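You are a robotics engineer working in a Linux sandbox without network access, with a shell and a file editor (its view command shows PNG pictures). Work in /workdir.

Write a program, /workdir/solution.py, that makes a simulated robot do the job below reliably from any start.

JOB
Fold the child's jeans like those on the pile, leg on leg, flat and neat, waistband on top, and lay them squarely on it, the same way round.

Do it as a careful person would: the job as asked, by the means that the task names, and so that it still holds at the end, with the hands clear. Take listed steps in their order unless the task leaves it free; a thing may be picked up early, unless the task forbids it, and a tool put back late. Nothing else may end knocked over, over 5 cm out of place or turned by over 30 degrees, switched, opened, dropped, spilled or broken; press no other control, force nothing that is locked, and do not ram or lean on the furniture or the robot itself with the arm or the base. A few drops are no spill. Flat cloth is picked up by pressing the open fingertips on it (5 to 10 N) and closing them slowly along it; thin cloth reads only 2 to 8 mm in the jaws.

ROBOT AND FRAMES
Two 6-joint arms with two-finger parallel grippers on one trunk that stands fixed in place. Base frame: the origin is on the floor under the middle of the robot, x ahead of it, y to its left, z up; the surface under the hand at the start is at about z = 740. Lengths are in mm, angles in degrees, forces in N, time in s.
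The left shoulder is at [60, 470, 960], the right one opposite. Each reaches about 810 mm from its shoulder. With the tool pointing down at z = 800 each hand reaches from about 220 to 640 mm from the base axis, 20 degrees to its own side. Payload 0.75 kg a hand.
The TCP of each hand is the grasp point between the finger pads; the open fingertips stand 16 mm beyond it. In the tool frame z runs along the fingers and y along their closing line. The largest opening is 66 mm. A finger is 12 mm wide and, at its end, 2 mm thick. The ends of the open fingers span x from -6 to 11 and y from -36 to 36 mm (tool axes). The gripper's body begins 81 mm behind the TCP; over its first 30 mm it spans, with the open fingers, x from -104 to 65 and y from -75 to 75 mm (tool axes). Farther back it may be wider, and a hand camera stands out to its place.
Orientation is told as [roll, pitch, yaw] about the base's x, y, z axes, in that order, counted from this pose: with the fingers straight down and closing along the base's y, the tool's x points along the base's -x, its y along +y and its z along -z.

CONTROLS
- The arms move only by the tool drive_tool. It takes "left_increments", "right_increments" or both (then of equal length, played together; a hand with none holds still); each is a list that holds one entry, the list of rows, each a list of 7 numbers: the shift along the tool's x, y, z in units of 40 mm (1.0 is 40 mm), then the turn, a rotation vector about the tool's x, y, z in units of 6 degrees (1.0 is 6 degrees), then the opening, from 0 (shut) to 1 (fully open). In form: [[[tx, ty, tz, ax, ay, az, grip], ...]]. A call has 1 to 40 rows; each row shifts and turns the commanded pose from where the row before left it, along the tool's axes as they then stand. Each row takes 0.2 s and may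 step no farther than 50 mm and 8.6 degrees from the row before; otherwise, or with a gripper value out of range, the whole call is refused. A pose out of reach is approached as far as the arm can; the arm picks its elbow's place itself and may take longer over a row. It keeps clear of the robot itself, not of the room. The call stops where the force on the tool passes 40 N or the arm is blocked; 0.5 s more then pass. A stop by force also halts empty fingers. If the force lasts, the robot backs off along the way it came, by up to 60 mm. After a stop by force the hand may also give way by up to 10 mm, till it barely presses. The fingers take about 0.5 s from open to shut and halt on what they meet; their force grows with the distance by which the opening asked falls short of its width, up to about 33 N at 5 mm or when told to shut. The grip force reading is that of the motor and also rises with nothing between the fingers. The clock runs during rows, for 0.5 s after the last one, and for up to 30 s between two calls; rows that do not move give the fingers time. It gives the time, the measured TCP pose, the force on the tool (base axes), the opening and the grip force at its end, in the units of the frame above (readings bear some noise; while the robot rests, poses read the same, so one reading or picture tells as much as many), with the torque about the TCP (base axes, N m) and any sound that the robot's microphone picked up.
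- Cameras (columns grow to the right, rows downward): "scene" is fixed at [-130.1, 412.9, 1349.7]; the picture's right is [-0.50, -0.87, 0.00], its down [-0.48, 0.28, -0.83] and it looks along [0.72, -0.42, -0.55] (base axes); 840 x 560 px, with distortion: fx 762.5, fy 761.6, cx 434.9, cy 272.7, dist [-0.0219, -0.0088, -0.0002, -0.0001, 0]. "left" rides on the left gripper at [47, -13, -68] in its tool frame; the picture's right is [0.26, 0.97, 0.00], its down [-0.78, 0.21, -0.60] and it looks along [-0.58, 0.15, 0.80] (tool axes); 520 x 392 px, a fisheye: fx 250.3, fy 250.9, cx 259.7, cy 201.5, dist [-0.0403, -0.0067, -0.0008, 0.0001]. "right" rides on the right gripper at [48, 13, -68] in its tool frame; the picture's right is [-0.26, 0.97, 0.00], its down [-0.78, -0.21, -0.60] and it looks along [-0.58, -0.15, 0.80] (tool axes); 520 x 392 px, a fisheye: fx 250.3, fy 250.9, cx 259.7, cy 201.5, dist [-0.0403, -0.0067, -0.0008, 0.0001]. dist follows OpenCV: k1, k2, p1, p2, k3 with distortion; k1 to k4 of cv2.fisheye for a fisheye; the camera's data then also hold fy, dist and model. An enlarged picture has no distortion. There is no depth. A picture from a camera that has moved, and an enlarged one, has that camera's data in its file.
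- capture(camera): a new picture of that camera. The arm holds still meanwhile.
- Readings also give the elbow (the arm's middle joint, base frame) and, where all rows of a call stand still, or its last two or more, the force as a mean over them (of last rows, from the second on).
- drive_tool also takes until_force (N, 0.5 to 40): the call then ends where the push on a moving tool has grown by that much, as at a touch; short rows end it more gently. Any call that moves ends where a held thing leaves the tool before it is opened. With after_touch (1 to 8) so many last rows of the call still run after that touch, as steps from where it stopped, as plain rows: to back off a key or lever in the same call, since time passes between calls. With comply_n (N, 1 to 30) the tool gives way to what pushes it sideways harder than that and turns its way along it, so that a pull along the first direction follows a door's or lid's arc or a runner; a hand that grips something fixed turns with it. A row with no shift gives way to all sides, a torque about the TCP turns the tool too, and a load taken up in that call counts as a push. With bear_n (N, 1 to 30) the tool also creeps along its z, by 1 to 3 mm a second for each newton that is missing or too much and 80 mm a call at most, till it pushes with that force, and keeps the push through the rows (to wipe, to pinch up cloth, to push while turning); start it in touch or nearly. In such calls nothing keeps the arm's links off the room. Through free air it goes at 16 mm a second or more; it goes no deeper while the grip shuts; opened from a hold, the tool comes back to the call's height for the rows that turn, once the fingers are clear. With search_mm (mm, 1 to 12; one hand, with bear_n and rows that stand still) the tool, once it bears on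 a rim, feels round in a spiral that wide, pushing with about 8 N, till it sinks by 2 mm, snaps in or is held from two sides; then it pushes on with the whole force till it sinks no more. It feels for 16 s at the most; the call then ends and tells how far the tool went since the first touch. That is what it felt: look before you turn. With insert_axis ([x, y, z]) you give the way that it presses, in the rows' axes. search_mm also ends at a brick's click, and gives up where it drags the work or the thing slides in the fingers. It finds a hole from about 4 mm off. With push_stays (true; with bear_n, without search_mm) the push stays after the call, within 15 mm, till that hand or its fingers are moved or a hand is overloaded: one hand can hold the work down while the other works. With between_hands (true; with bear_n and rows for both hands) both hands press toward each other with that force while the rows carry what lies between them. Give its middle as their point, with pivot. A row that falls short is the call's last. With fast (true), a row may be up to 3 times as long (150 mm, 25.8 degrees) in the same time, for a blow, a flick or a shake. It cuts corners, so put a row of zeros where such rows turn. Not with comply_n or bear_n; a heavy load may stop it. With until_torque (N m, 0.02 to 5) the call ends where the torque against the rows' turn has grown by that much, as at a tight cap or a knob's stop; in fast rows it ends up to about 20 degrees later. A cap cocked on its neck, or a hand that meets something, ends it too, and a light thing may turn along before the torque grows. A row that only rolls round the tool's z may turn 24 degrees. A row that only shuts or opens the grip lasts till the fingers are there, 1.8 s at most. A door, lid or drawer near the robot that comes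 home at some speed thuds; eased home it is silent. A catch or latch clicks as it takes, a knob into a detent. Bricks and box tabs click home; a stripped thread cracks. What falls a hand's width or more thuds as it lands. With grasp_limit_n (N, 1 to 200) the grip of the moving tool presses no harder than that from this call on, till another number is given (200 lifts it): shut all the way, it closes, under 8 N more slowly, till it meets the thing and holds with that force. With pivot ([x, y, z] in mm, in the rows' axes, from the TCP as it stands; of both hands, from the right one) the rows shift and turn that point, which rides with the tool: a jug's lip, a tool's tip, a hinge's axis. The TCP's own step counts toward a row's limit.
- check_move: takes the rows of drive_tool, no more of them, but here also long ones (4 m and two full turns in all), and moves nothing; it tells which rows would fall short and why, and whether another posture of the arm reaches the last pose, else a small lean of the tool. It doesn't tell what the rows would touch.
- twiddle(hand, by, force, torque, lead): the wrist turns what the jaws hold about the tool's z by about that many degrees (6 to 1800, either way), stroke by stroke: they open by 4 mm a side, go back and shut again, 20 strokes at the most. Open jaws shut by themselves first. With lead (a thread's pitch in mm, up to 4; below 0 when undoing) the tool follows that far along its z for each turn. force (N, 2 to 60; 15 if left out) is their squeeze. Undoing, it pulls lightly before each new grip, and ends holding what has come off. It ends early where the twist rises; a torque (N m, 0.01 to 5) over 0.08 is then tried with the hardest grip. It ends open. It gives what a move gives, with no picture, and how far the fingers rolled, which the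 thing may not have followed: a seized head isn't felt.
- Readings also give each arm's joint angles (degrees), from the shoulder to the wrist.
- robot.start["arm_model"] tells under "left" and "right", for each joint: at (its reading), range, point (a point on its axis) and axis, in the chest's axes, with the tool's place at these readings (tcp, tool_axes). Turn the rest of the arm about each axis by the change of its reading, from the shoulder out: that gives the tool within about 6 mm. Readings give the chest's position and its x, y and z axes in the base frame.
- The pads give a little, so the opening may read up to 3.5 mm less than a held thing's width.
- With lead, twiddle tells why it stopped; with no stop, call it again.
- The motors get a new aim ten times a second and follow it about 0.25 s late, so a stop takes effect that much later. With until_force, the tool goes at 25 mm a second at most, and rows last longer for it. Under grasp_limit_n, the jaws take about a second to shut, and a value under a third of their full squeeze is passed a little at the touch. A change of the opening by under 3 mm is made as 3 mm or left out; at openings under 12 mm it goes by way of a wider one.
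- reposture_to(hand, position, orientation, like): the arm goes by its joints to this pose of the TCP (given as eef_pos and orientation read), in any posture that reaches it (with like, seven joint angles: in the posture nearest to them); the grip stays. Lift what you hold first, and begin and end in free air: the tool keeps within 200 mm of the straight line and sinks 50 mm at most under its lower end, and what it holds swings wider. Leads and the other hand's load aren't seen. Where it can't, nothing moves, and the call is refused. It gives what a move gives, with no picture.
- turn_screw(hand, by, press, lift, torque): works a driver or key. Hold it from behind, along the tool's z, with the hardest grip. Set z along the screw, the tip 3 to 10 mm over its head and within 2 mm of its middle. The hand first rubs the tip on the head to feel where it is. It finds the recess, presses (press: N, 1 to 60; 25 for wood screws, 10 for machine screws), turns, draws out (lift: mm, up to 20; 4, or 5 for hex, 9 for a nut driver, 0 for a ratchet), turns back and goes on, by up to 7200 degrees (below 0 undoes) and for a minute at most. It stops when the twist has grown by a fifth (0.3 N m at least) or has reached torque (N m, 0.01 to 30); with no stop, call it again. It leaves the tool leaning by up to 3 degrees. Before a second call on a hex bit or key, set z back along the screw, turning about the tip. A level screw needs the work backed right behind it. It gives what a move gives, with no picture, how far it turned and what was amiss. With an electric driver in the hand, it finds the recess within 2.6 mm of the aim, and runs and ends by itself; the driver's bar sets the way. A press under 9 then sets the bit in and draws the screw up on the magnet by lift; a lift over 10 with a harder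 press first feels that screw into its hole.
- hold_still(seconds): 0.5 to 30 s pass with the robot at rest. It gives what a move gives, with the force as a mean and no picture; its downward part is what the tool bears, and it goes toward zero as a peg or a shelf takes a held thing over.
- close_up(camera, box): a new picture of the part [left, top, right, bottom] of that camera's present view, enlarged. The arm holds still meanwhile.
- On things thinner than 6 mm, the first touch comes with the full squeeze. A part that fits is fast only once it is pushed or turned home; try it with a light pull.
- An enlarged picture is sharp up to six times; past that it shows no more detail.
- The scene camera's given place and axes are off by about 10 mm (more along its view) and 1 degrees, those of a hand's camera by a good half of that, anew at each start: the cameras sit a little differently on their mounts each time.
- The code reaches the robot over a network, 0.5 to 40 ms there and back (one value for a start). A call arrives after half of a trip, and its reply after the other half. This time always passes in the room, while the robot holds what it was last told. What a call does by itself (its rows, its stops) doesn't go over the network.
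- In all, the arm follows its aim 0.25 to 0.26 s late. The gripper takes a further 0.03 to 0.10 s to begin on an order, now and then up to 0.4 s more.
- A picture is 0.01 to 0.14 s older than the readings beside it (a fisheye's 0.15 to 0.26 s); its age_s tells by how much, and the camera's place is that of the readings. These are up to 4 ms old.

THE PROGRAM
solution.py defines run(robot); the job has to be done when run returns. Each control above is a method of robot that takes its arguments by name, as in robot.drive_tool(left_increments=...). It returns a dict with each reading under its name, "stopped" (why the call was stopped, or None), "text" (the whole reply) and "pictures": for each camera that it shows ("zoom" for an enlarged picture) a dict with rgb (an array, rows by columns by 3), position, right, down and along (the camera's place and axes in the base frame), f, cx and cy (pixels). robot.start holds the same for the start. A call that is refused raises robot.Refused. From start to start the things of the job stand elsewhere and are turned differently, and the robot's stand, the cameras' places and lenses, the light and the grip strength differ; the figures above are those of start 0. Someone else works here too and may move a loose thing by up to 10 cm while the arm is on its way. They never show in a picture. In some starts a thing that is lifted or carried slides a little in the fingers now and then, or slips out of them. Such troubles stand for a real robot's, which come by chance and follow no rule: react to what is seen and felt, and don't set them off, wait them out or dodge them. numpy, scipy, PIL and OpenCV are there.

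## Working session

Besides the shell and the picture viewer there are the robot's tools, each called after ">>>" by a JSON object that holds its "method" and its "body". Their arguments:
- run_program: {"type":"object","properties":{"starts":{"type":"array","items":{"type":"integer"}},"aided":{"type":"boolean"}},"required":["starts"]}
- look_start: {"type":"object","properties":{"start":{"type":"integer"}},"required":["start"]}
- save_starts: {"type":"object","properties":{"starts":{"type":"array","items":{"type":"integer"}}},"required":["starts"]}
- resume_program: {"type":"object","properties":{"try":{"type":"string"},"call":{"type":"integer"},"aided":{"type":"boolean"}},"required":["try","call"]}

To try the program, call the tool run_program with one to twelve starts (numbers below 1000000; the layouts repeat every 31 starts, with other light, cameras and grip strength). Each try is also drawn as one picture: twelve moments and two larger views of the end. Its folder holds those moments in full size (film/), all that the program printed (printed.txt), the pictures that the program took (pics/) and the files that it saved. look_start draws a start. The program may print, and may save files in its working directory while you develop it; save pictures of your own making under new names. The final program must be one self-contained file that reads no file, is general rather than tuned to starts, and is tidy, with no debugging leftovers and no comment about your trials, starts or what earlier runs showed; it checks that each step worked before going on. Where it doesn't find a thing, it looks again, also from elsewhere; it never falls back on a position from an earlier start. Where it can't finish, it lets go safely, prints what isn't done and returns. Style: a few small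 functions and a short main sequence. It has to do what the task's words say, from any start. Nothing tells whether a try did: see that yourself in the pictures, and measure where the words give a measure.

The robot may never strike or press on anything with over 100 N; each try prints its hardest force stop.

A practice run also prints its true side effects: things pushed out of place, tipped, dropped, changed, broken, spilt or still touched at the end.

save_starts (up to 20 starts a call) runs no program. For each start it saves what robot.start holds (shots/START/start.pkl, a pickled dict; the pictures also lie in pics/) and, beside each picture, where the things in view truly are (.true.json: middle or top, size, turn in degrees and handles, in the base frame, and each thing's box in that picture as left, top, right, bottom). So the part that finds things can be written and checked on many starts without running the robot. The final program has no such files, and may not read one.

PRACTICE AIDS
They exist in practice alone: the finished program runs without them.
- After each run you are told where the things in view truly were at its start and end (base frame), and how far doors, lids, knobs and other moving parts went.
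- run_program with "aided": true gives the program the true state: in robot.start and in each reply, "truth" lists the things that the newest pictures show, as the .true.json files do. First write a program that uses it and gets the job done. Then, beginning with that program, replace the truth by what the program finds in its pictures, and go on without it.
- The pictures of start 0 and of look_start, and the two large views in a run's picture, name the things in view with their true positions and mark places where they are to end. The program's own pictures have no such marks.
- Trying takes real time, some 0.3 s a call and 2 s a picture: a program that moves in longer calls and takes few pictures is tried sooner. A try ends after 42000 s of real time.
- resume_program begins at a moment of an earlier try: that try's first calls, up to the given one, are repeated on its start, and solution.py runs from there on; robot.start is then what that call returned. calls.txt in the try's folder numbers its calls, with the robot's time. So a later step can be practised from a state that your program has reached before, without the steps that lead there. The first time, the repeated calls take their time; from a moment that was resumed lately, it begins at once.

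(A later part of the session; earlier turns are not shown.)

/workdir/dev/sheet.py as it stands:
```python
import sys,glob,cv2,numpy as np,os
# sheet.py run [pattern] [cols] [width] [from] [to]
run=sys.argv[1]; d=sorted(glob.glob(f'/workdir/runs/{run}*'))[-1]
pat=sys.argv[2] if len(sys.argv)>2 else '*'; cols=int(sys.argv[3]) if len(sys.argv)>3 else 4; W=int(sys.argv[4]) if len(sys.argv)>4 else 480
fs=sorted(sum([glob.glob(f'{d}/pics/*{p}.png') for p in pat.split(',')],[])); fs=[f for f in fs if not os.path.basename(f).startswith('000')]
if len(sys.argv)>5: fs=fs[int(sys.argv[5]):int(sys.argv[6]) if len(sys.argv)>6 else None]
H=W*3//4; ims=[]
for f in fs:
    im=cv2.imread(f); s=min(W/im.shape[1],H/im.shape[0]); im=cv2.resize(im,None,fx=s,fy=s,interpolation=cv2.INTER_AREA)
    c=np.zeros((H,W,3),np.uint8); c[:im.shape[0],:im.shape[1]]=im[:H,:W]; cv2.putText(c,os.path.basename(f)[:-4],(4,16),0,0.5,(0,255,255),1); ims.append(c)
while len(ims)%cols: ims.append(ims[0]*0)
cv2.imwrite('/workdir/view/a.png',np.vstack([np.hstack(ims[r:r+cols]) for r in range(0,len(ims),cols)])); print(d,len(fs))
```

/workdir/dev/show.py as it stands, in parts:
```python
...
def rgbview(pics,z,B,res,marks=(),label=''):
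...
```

```bash
cd /workdir && cut -c1-190 runs/012*/log.txt && python3 dev/sheet.py 012 scene,left,right 6 310
```

```text
      truth own [[349, 152, 760], [363, 175, 752], [428, 32, 777], [427, 49, 789]] box [[531, 82], [438, 282], [294, 212], [404, 5]] top 803.0 neck [532.0, 86.0, 786.0]
#1 t=75.3 l goal=[400, 230, 980] off=[-1, 0, 1] ang=[-0.   0.3 -0. ] F=[8, -5, 2] w=66.1 J=[1, 101, 12] 
hd 27.986219829879772 edge [349.  108.5 740. ]
== scoop
8, -23.0]
left_wrist_force: [6.3, -5.0, 1.2]
left_moment: [0.01, 0.09, -0.02]
left_width: 66.1
left_gripper_force: 0.1
left_joint angles: [34.8, 23.6, 0.0, 70.7, 1.1, 100.7, 11.5]
left_elbow: [203.8, 370.0, 1211.0]
right_eef_pos: [347.8, 103.9, 864.2]
right_orientation: [56.6, -0.1, -61.9]
right_wrist_force: [-0.1, 1.2, 1.2]
right_moment: [0.08, 0.01, 0.13]
right_width: 66.1
right_gripper_force: 0.1
right_joint angles: [74.2, 45.8, 0.0, 74.8, 106.7, -38.9, 8.6]
right_elbow: [130.0, -223.0, 1127.0]
chest position: [0.0, 0.1, 959.9]
chest axes: [[1.0, 0.0, 0.0], [0.0, 1.0, 0.0], [0.0, 0.0, 1.0]]
#4 t=79.5 r goal=[349, 108, 785] off=[2, -3, -2] ang=[-0.3  0.2 -0.5] F=[0, -2, 2] w=66.1 J=[92, -38, 24] 
#5 t=80.3 r goal=[347, 111, 787] off=[2, -3, -2] ang=[-0.3 -0.1 -0.5] F=[0, 0, 2] w=66.1 J=[90, -38, 25] 
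#9 t=81.3 r goal=[347, 111, 768] off=[1, -3, 3] ang=[-0.4 -0.3 -0.2] F=[-5, -10, 10] w=65.5 J=[89, -38, 27] 
      truth own [[351, 153, 762], [365, 175, 753], [428, 32, 777], [427, 49, 789]] box [[531, 82], [438, 282], [295, 211], [404, 5]] top 803.0 neck [532.0, 86.0, 786.0]
#10 t=82.9 r goal=[387, 132, 768] off=[-11, 3, 3] ang=[-0.2 -0.   0.7] F=[-11, -13, 13] w=65.7 J=[96, -36, 16] 
      truth own [[359, 159, 771], [374, 180, 761], [427, 35, 777], [429, 50, 789]] box [[535, 85], [445, 284], [303, 210], [400, 13]] top 802.0 neck [535.0, 85.0, 785.0]
#14 t=84.4 r goal=[418, 148, 768] off=[-12, 4, 2] ang=[-0.2  0.   0.8] F=[-10, -14, 10] w=65.9 J=[104, -35, 5] 
moved 4.92615501853783
      truth own [[364, 155, 780], [379, 182, 768], [431, 32, 778], [435, 47, 791]] box [[536, 80], [445, 281], [310, 194], [403, 15]] top 799.0 neck [537.0, 84.0, 784.0]
#18 t=87.1 r goal=[418, 148, 768] off=[-4, -2, -7] ang=[-1.   0.2  0.2] F=[-3, -6, 3] w=14.9 J=[104, -35, 4] {'grasp_limit_n': 20}
== drag
      truth own [[372, -112, 791], [363, -82, 782], [505, -154, 781], [498, -142, 798]] box [[547, -42], [340, 33], [314, -126], [494, -185]] top 810.0 neck [547.0, -42.0, 779.0]
#22 t=91.0 r goal=[410, -80, 805] off=[-6, -1, -19] ang=[-1.4  2.  -0.2] F=[3, 3, -6] w=14.8 J=[-52, -52, 109] 
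#22 t=91.0 l goal=[400, 60, 980] off=[-3, 19, 16] ang=[-0.8 -0.7  3.4] F=[-2, 2, 1] w=66.1 J=[-2, 122, -1] 
   !! left hand out of reach, approached as far as the arm can: row 16 (row 16: joint 5 at its end (1 is at the shoulder); short by 18.0 mm and 3.0 degrees)
      truth own [[403, -341, 867], [389, -317, 853], [527, -351, 822], [527, -342, 853]] box [[527, -351], [553, -233], [344, -232], [372, -381]] top 888.0 neck [553.0, -233.0, 827.0]
#26 t=94.3 r goal=[424, -300, 860] off=[-2, 4, 5] ang=[ 1.1 -0.2 -0.1] F=[-2, 1, -3] w=14.8 J=[-109, -76, 124] 
      truth own [[407, -475, 823], [391, -448, 819], [540, -464, 793], [533, -470, 823]] box [[540, -464], [554, -357], [339, -337], [345, -497]] top 866.0 neck [552.0, -362.0, 856.0]
#30 t=96.6 r goal=[424, -436, 814] off=[3, 7, 10] ang=[ 1.5 -1.3 -0.2] F=[-4, 4, 3] w=14.8 J=[-124, -86, 119] 
      truth own [[404, -480, 817], [388, -453, 813], [540, -468, 792], [531, -474, 820]] box [[552, -361], [338, -342], [342, -502], [540, -468]] top 870.0 neck [546.0, -369.0, 861.0]
#31 t=97.4 r goal=[421, -443, 804] off=[4, 8, 13] ang=[ 2.3 -2.1  0.4] F=[-2, 5, 4] w=14.8 J=[-125, -86, 119] 
== release
      truth own [[403, -478, 815], [389, -451, 813], [540, -468, 791], [532, -474, 819]] box [[540, -468], [554, -360], [335, -341], [340, -501]] top 863.0 neck [553.0, -366.0, 854.0]
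#35 t=98.7 r goal=[421, -443, 812] off=[3, 7, 7] ang=[ 2.4 -1.2  0.1] F=[-1, 3, 4] w=38.5 J=[-126, -86, 120] 
#39 t=100.6 r goal=[421, -518, 817] off=[4, 7, 7] ang=[ 1.6 -2.1  0.2] F=[-4, 3, 2] w=39.2 J=[-133, -93, 122] 
#40 t=101.7 r goal=[421, -518, 937] off=[-1, 2, -6] ang=[ 2.4 -0.2  0.3] F=[2, 0, -3] w=65.9 J=[-132, -103, 134] 
== end
#42 t=107.6 r goal=[395, -379, 1028] off=[0, 0, 0] ang=[ 0.1  0.1 -0. ] F=[-5, -2, -2] w=65.9 J=[5, 113, 12] 
/workdir/runs/012_start155 28
```

View /workdir/view/a.png

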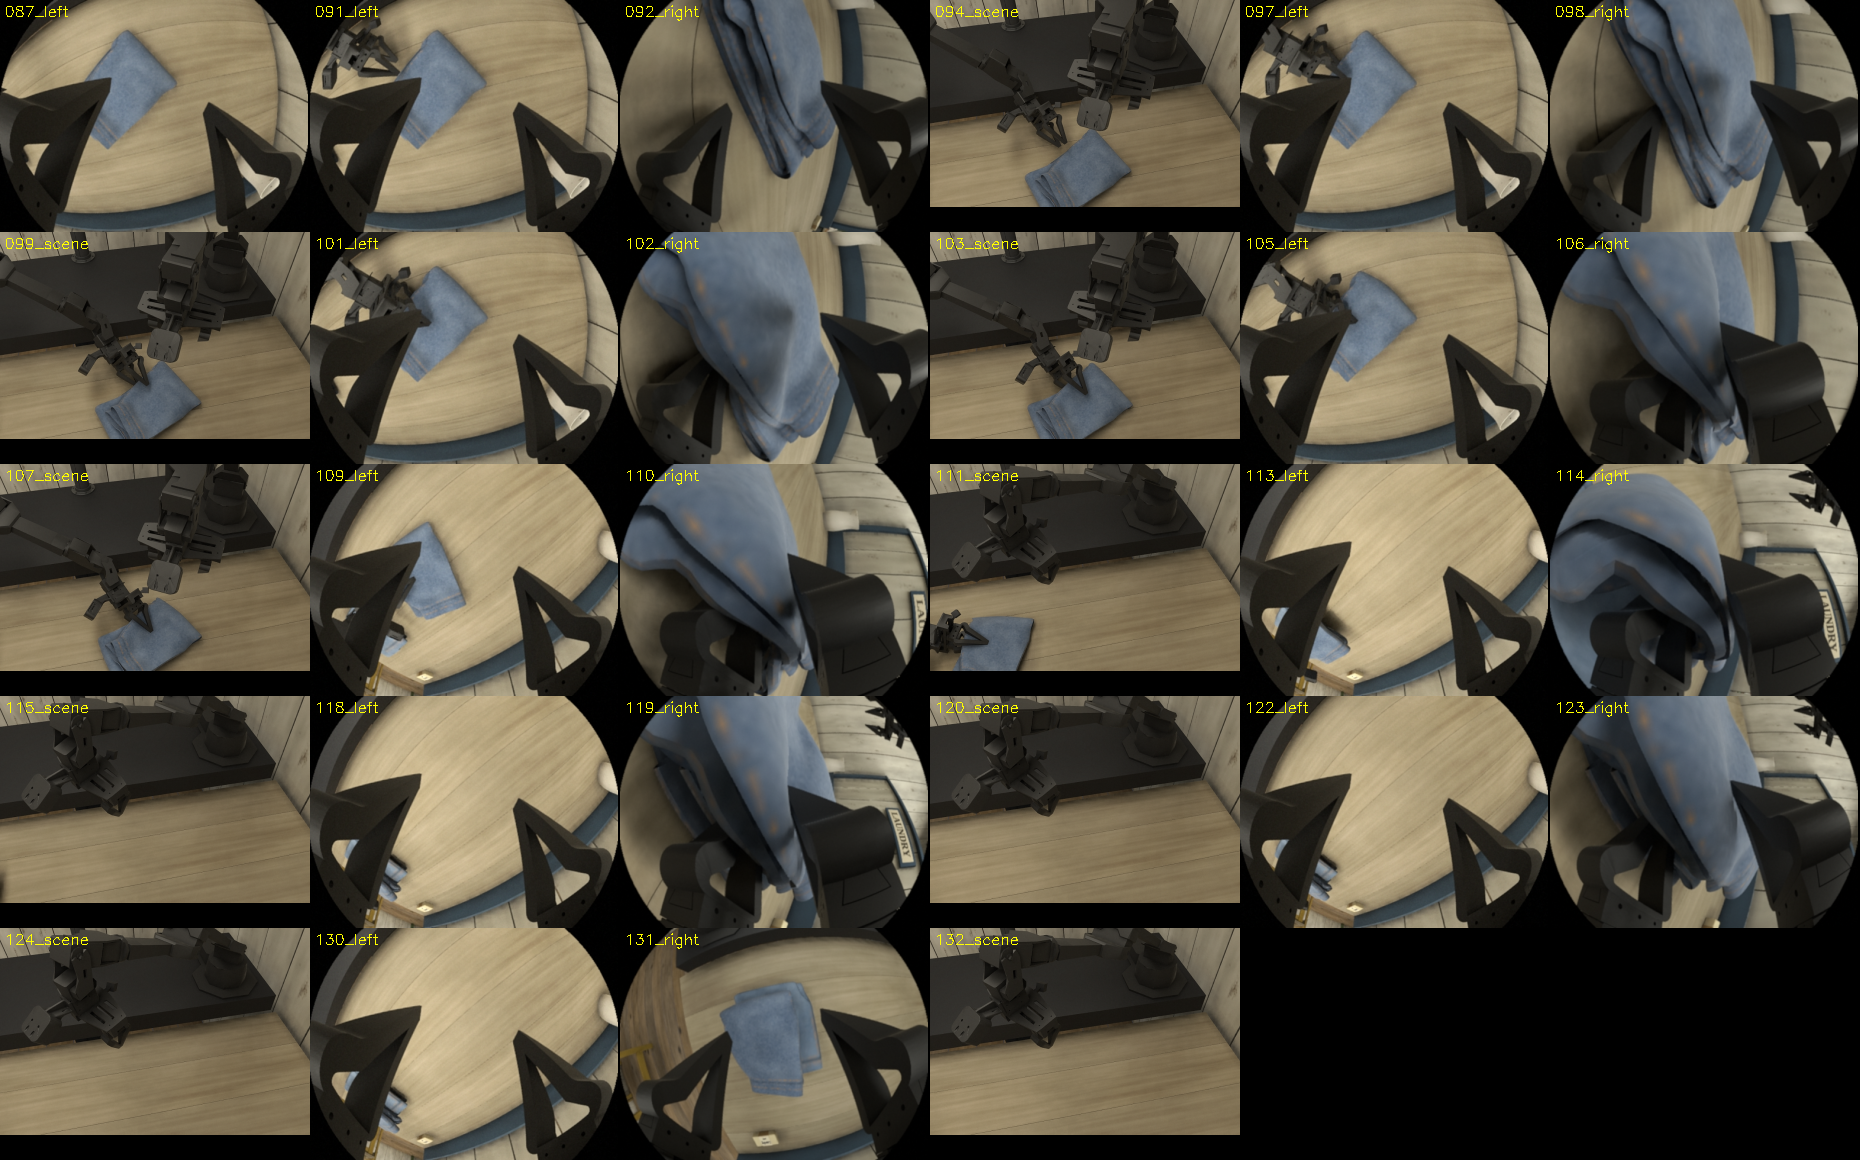

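```bash
cd /workdir
python3 - <<'E'
import cv2,numpy as np
d='/workdir/runs/012_start155/'
f=cv2.imread(d+'film.png'); print(f.shape)
a=cv2.resize(cv2.imread(d+'pics/131_right.png')[60:230,130:380],None,fx=3.3,fy=3.3,interpolation=cv2.INTER_CUBIC)
b=f[-f.shape[0]*45//100:]
b=cv2.resize(b,None,fx=1650/b.shape[1],fy=1650/b.shape[1])
import sys; sys.path.insert(0,'/workdir/dev')
from show import *
S=pickle.load(open(d+'log.pkl','rb')); p=[p for p in S['pics'] if p['tag']=='end' and p['hand']=='right']
c=rgbview(p,810,(250,620,-600,-220),0.66,[(424+a_,-385+b_) for a_ in(-120,120) for b_ in (-93,93)])[...,::-1]
top=np.zeros((561,1650,3),np.uint8); top[:a.shape[0],:a.shape[1]]=a; top[:c.shape[0],830:830+c.shape[1]]=c[:561]
cv2.imwrite('/workdir/view/a.png',np.vstack([top,b]))
E
```

```text
(1000, 1280, 3)
```

View /workdir/view/a.png

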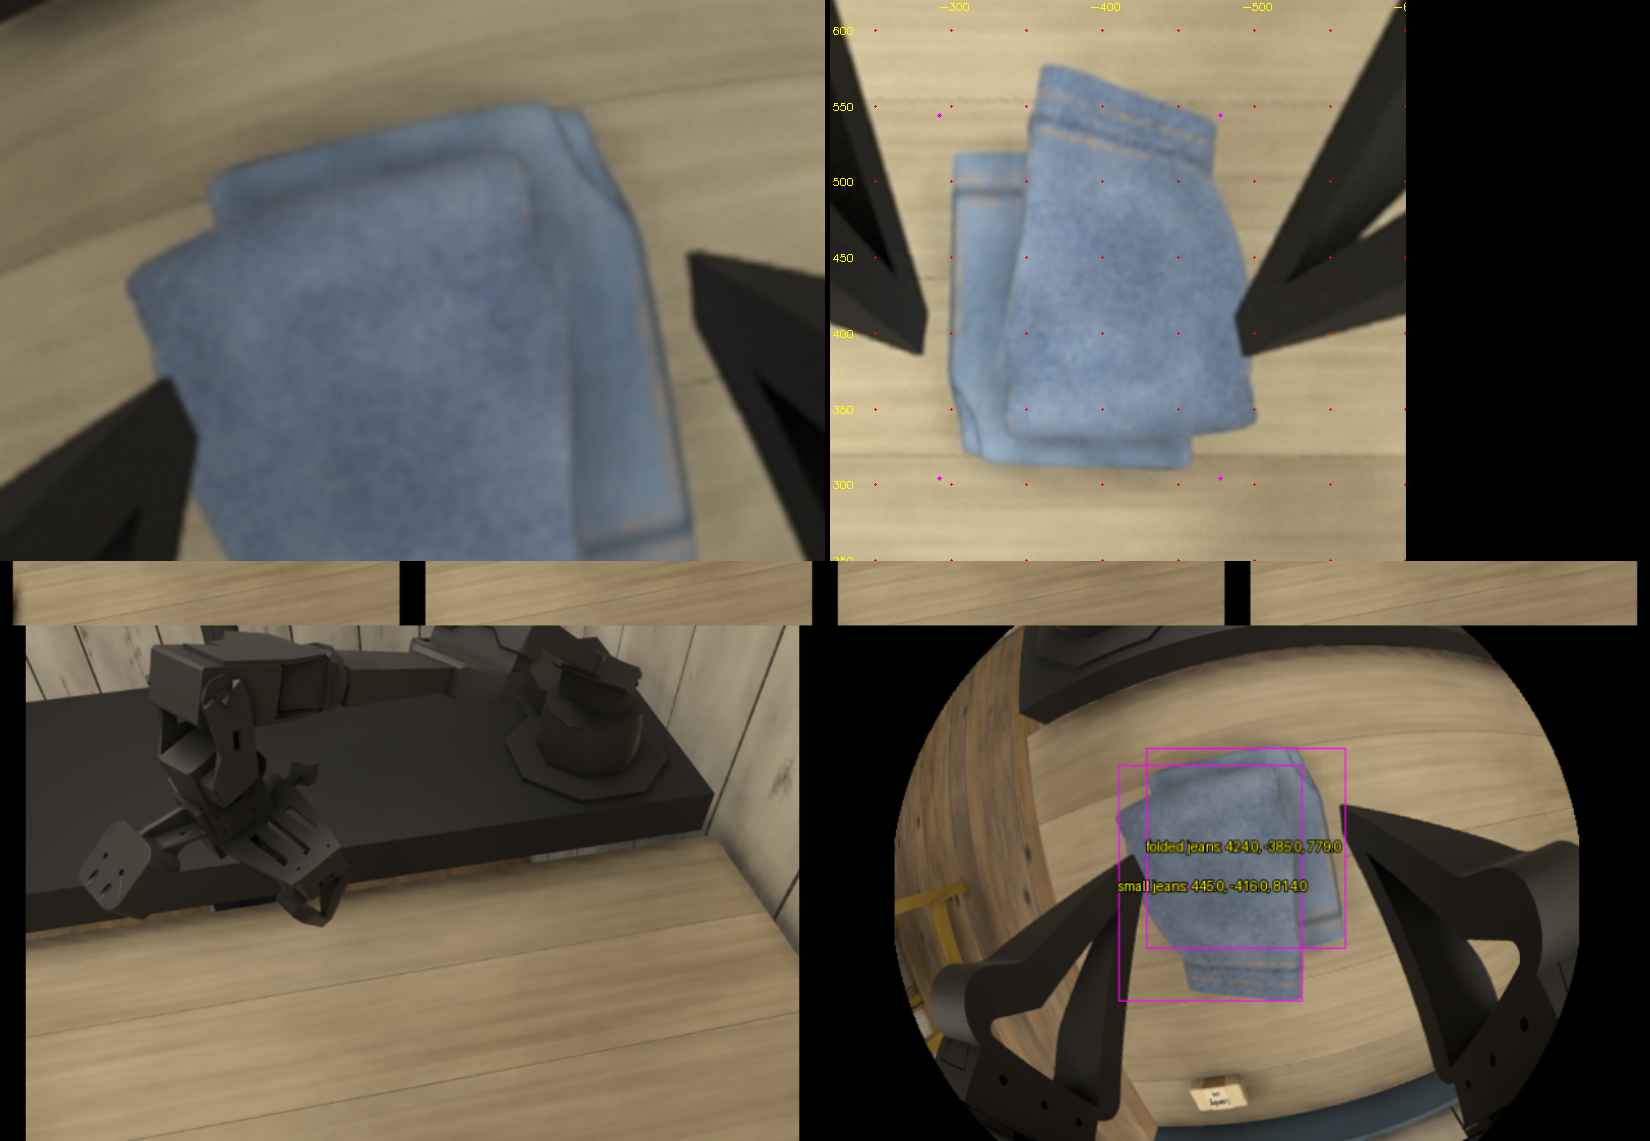

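```bash
cd /workdir && python3 - <<'E'
import cv2,numpy as np
d='/workdir/runs/012_start155/pics/'
def crop(f,b): 
    im=cv2.imread(d+f)[b[1]:b[3],b[0]:b[2]]; return cv2.resize(im,(560,420),interpolation=cv2.INTER_CUBIC)
ims=[crop('103_scene.png',(220,310,580,560)),crop('111_scene.png',(0,350,280,560)),crop('109_left.png',(100,80,340,260)),crop('114_right.png',(0,0,520,392)),crop('123_right.png',(0,0,520,392)),crop('130_left.png',(50,260,200,372))]
cv2.imwrite('/workdir/view/a.png',np.clip(np.vstack([np.hstack(ims[:3]),np.hstack(ims[3:])])*1.5,0,255).astype(np.uint8))
E
cat runs/012_start155/calls.txt | tail -48 | awk '{printf "%s:%s:%s ",$1,$2,substr($4,1,3)}'
```

```text
69:70.5:dri 70:71.6:dri 71:73.6:dri 72:75.3:dri 73:75.3:cap 74:78.4:rep 75:79.5:dri 76:80.3:dri 77:80.3:cap 78:80.3:cap 79:80.4:cap 80:81.3:dri 81:82.9:dri 82:82.9:cap 83:83.0:cap 84:83.0:cap 85:84.4:dri 86:84.4:cap 87:84.5:cap 88:84.5:cap 89:87.1:dri 90:87.1:cap 91:87.2:cap 92:87.2:cap 93:91.0:dri 94:91.1:cap 95:91.1:cap 96:91.2:cap 97:94.3:dri 98:94.4:cap 99:94.4:cap 100:94.5:cap 101:96.6:dri 102:97.4:dri 103:97.4:cap 104:97.5:cap 105:97.5:cap 106:98.7:dri 107:98.7:cap 108:98.8:cap 109:98.8:cap 110:100.6:dri 111:101.7:dri 112:106.7:rep 113:107.6:dri 114:107.7:cap 115:107.7:cap 116:107.7:cap 
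```

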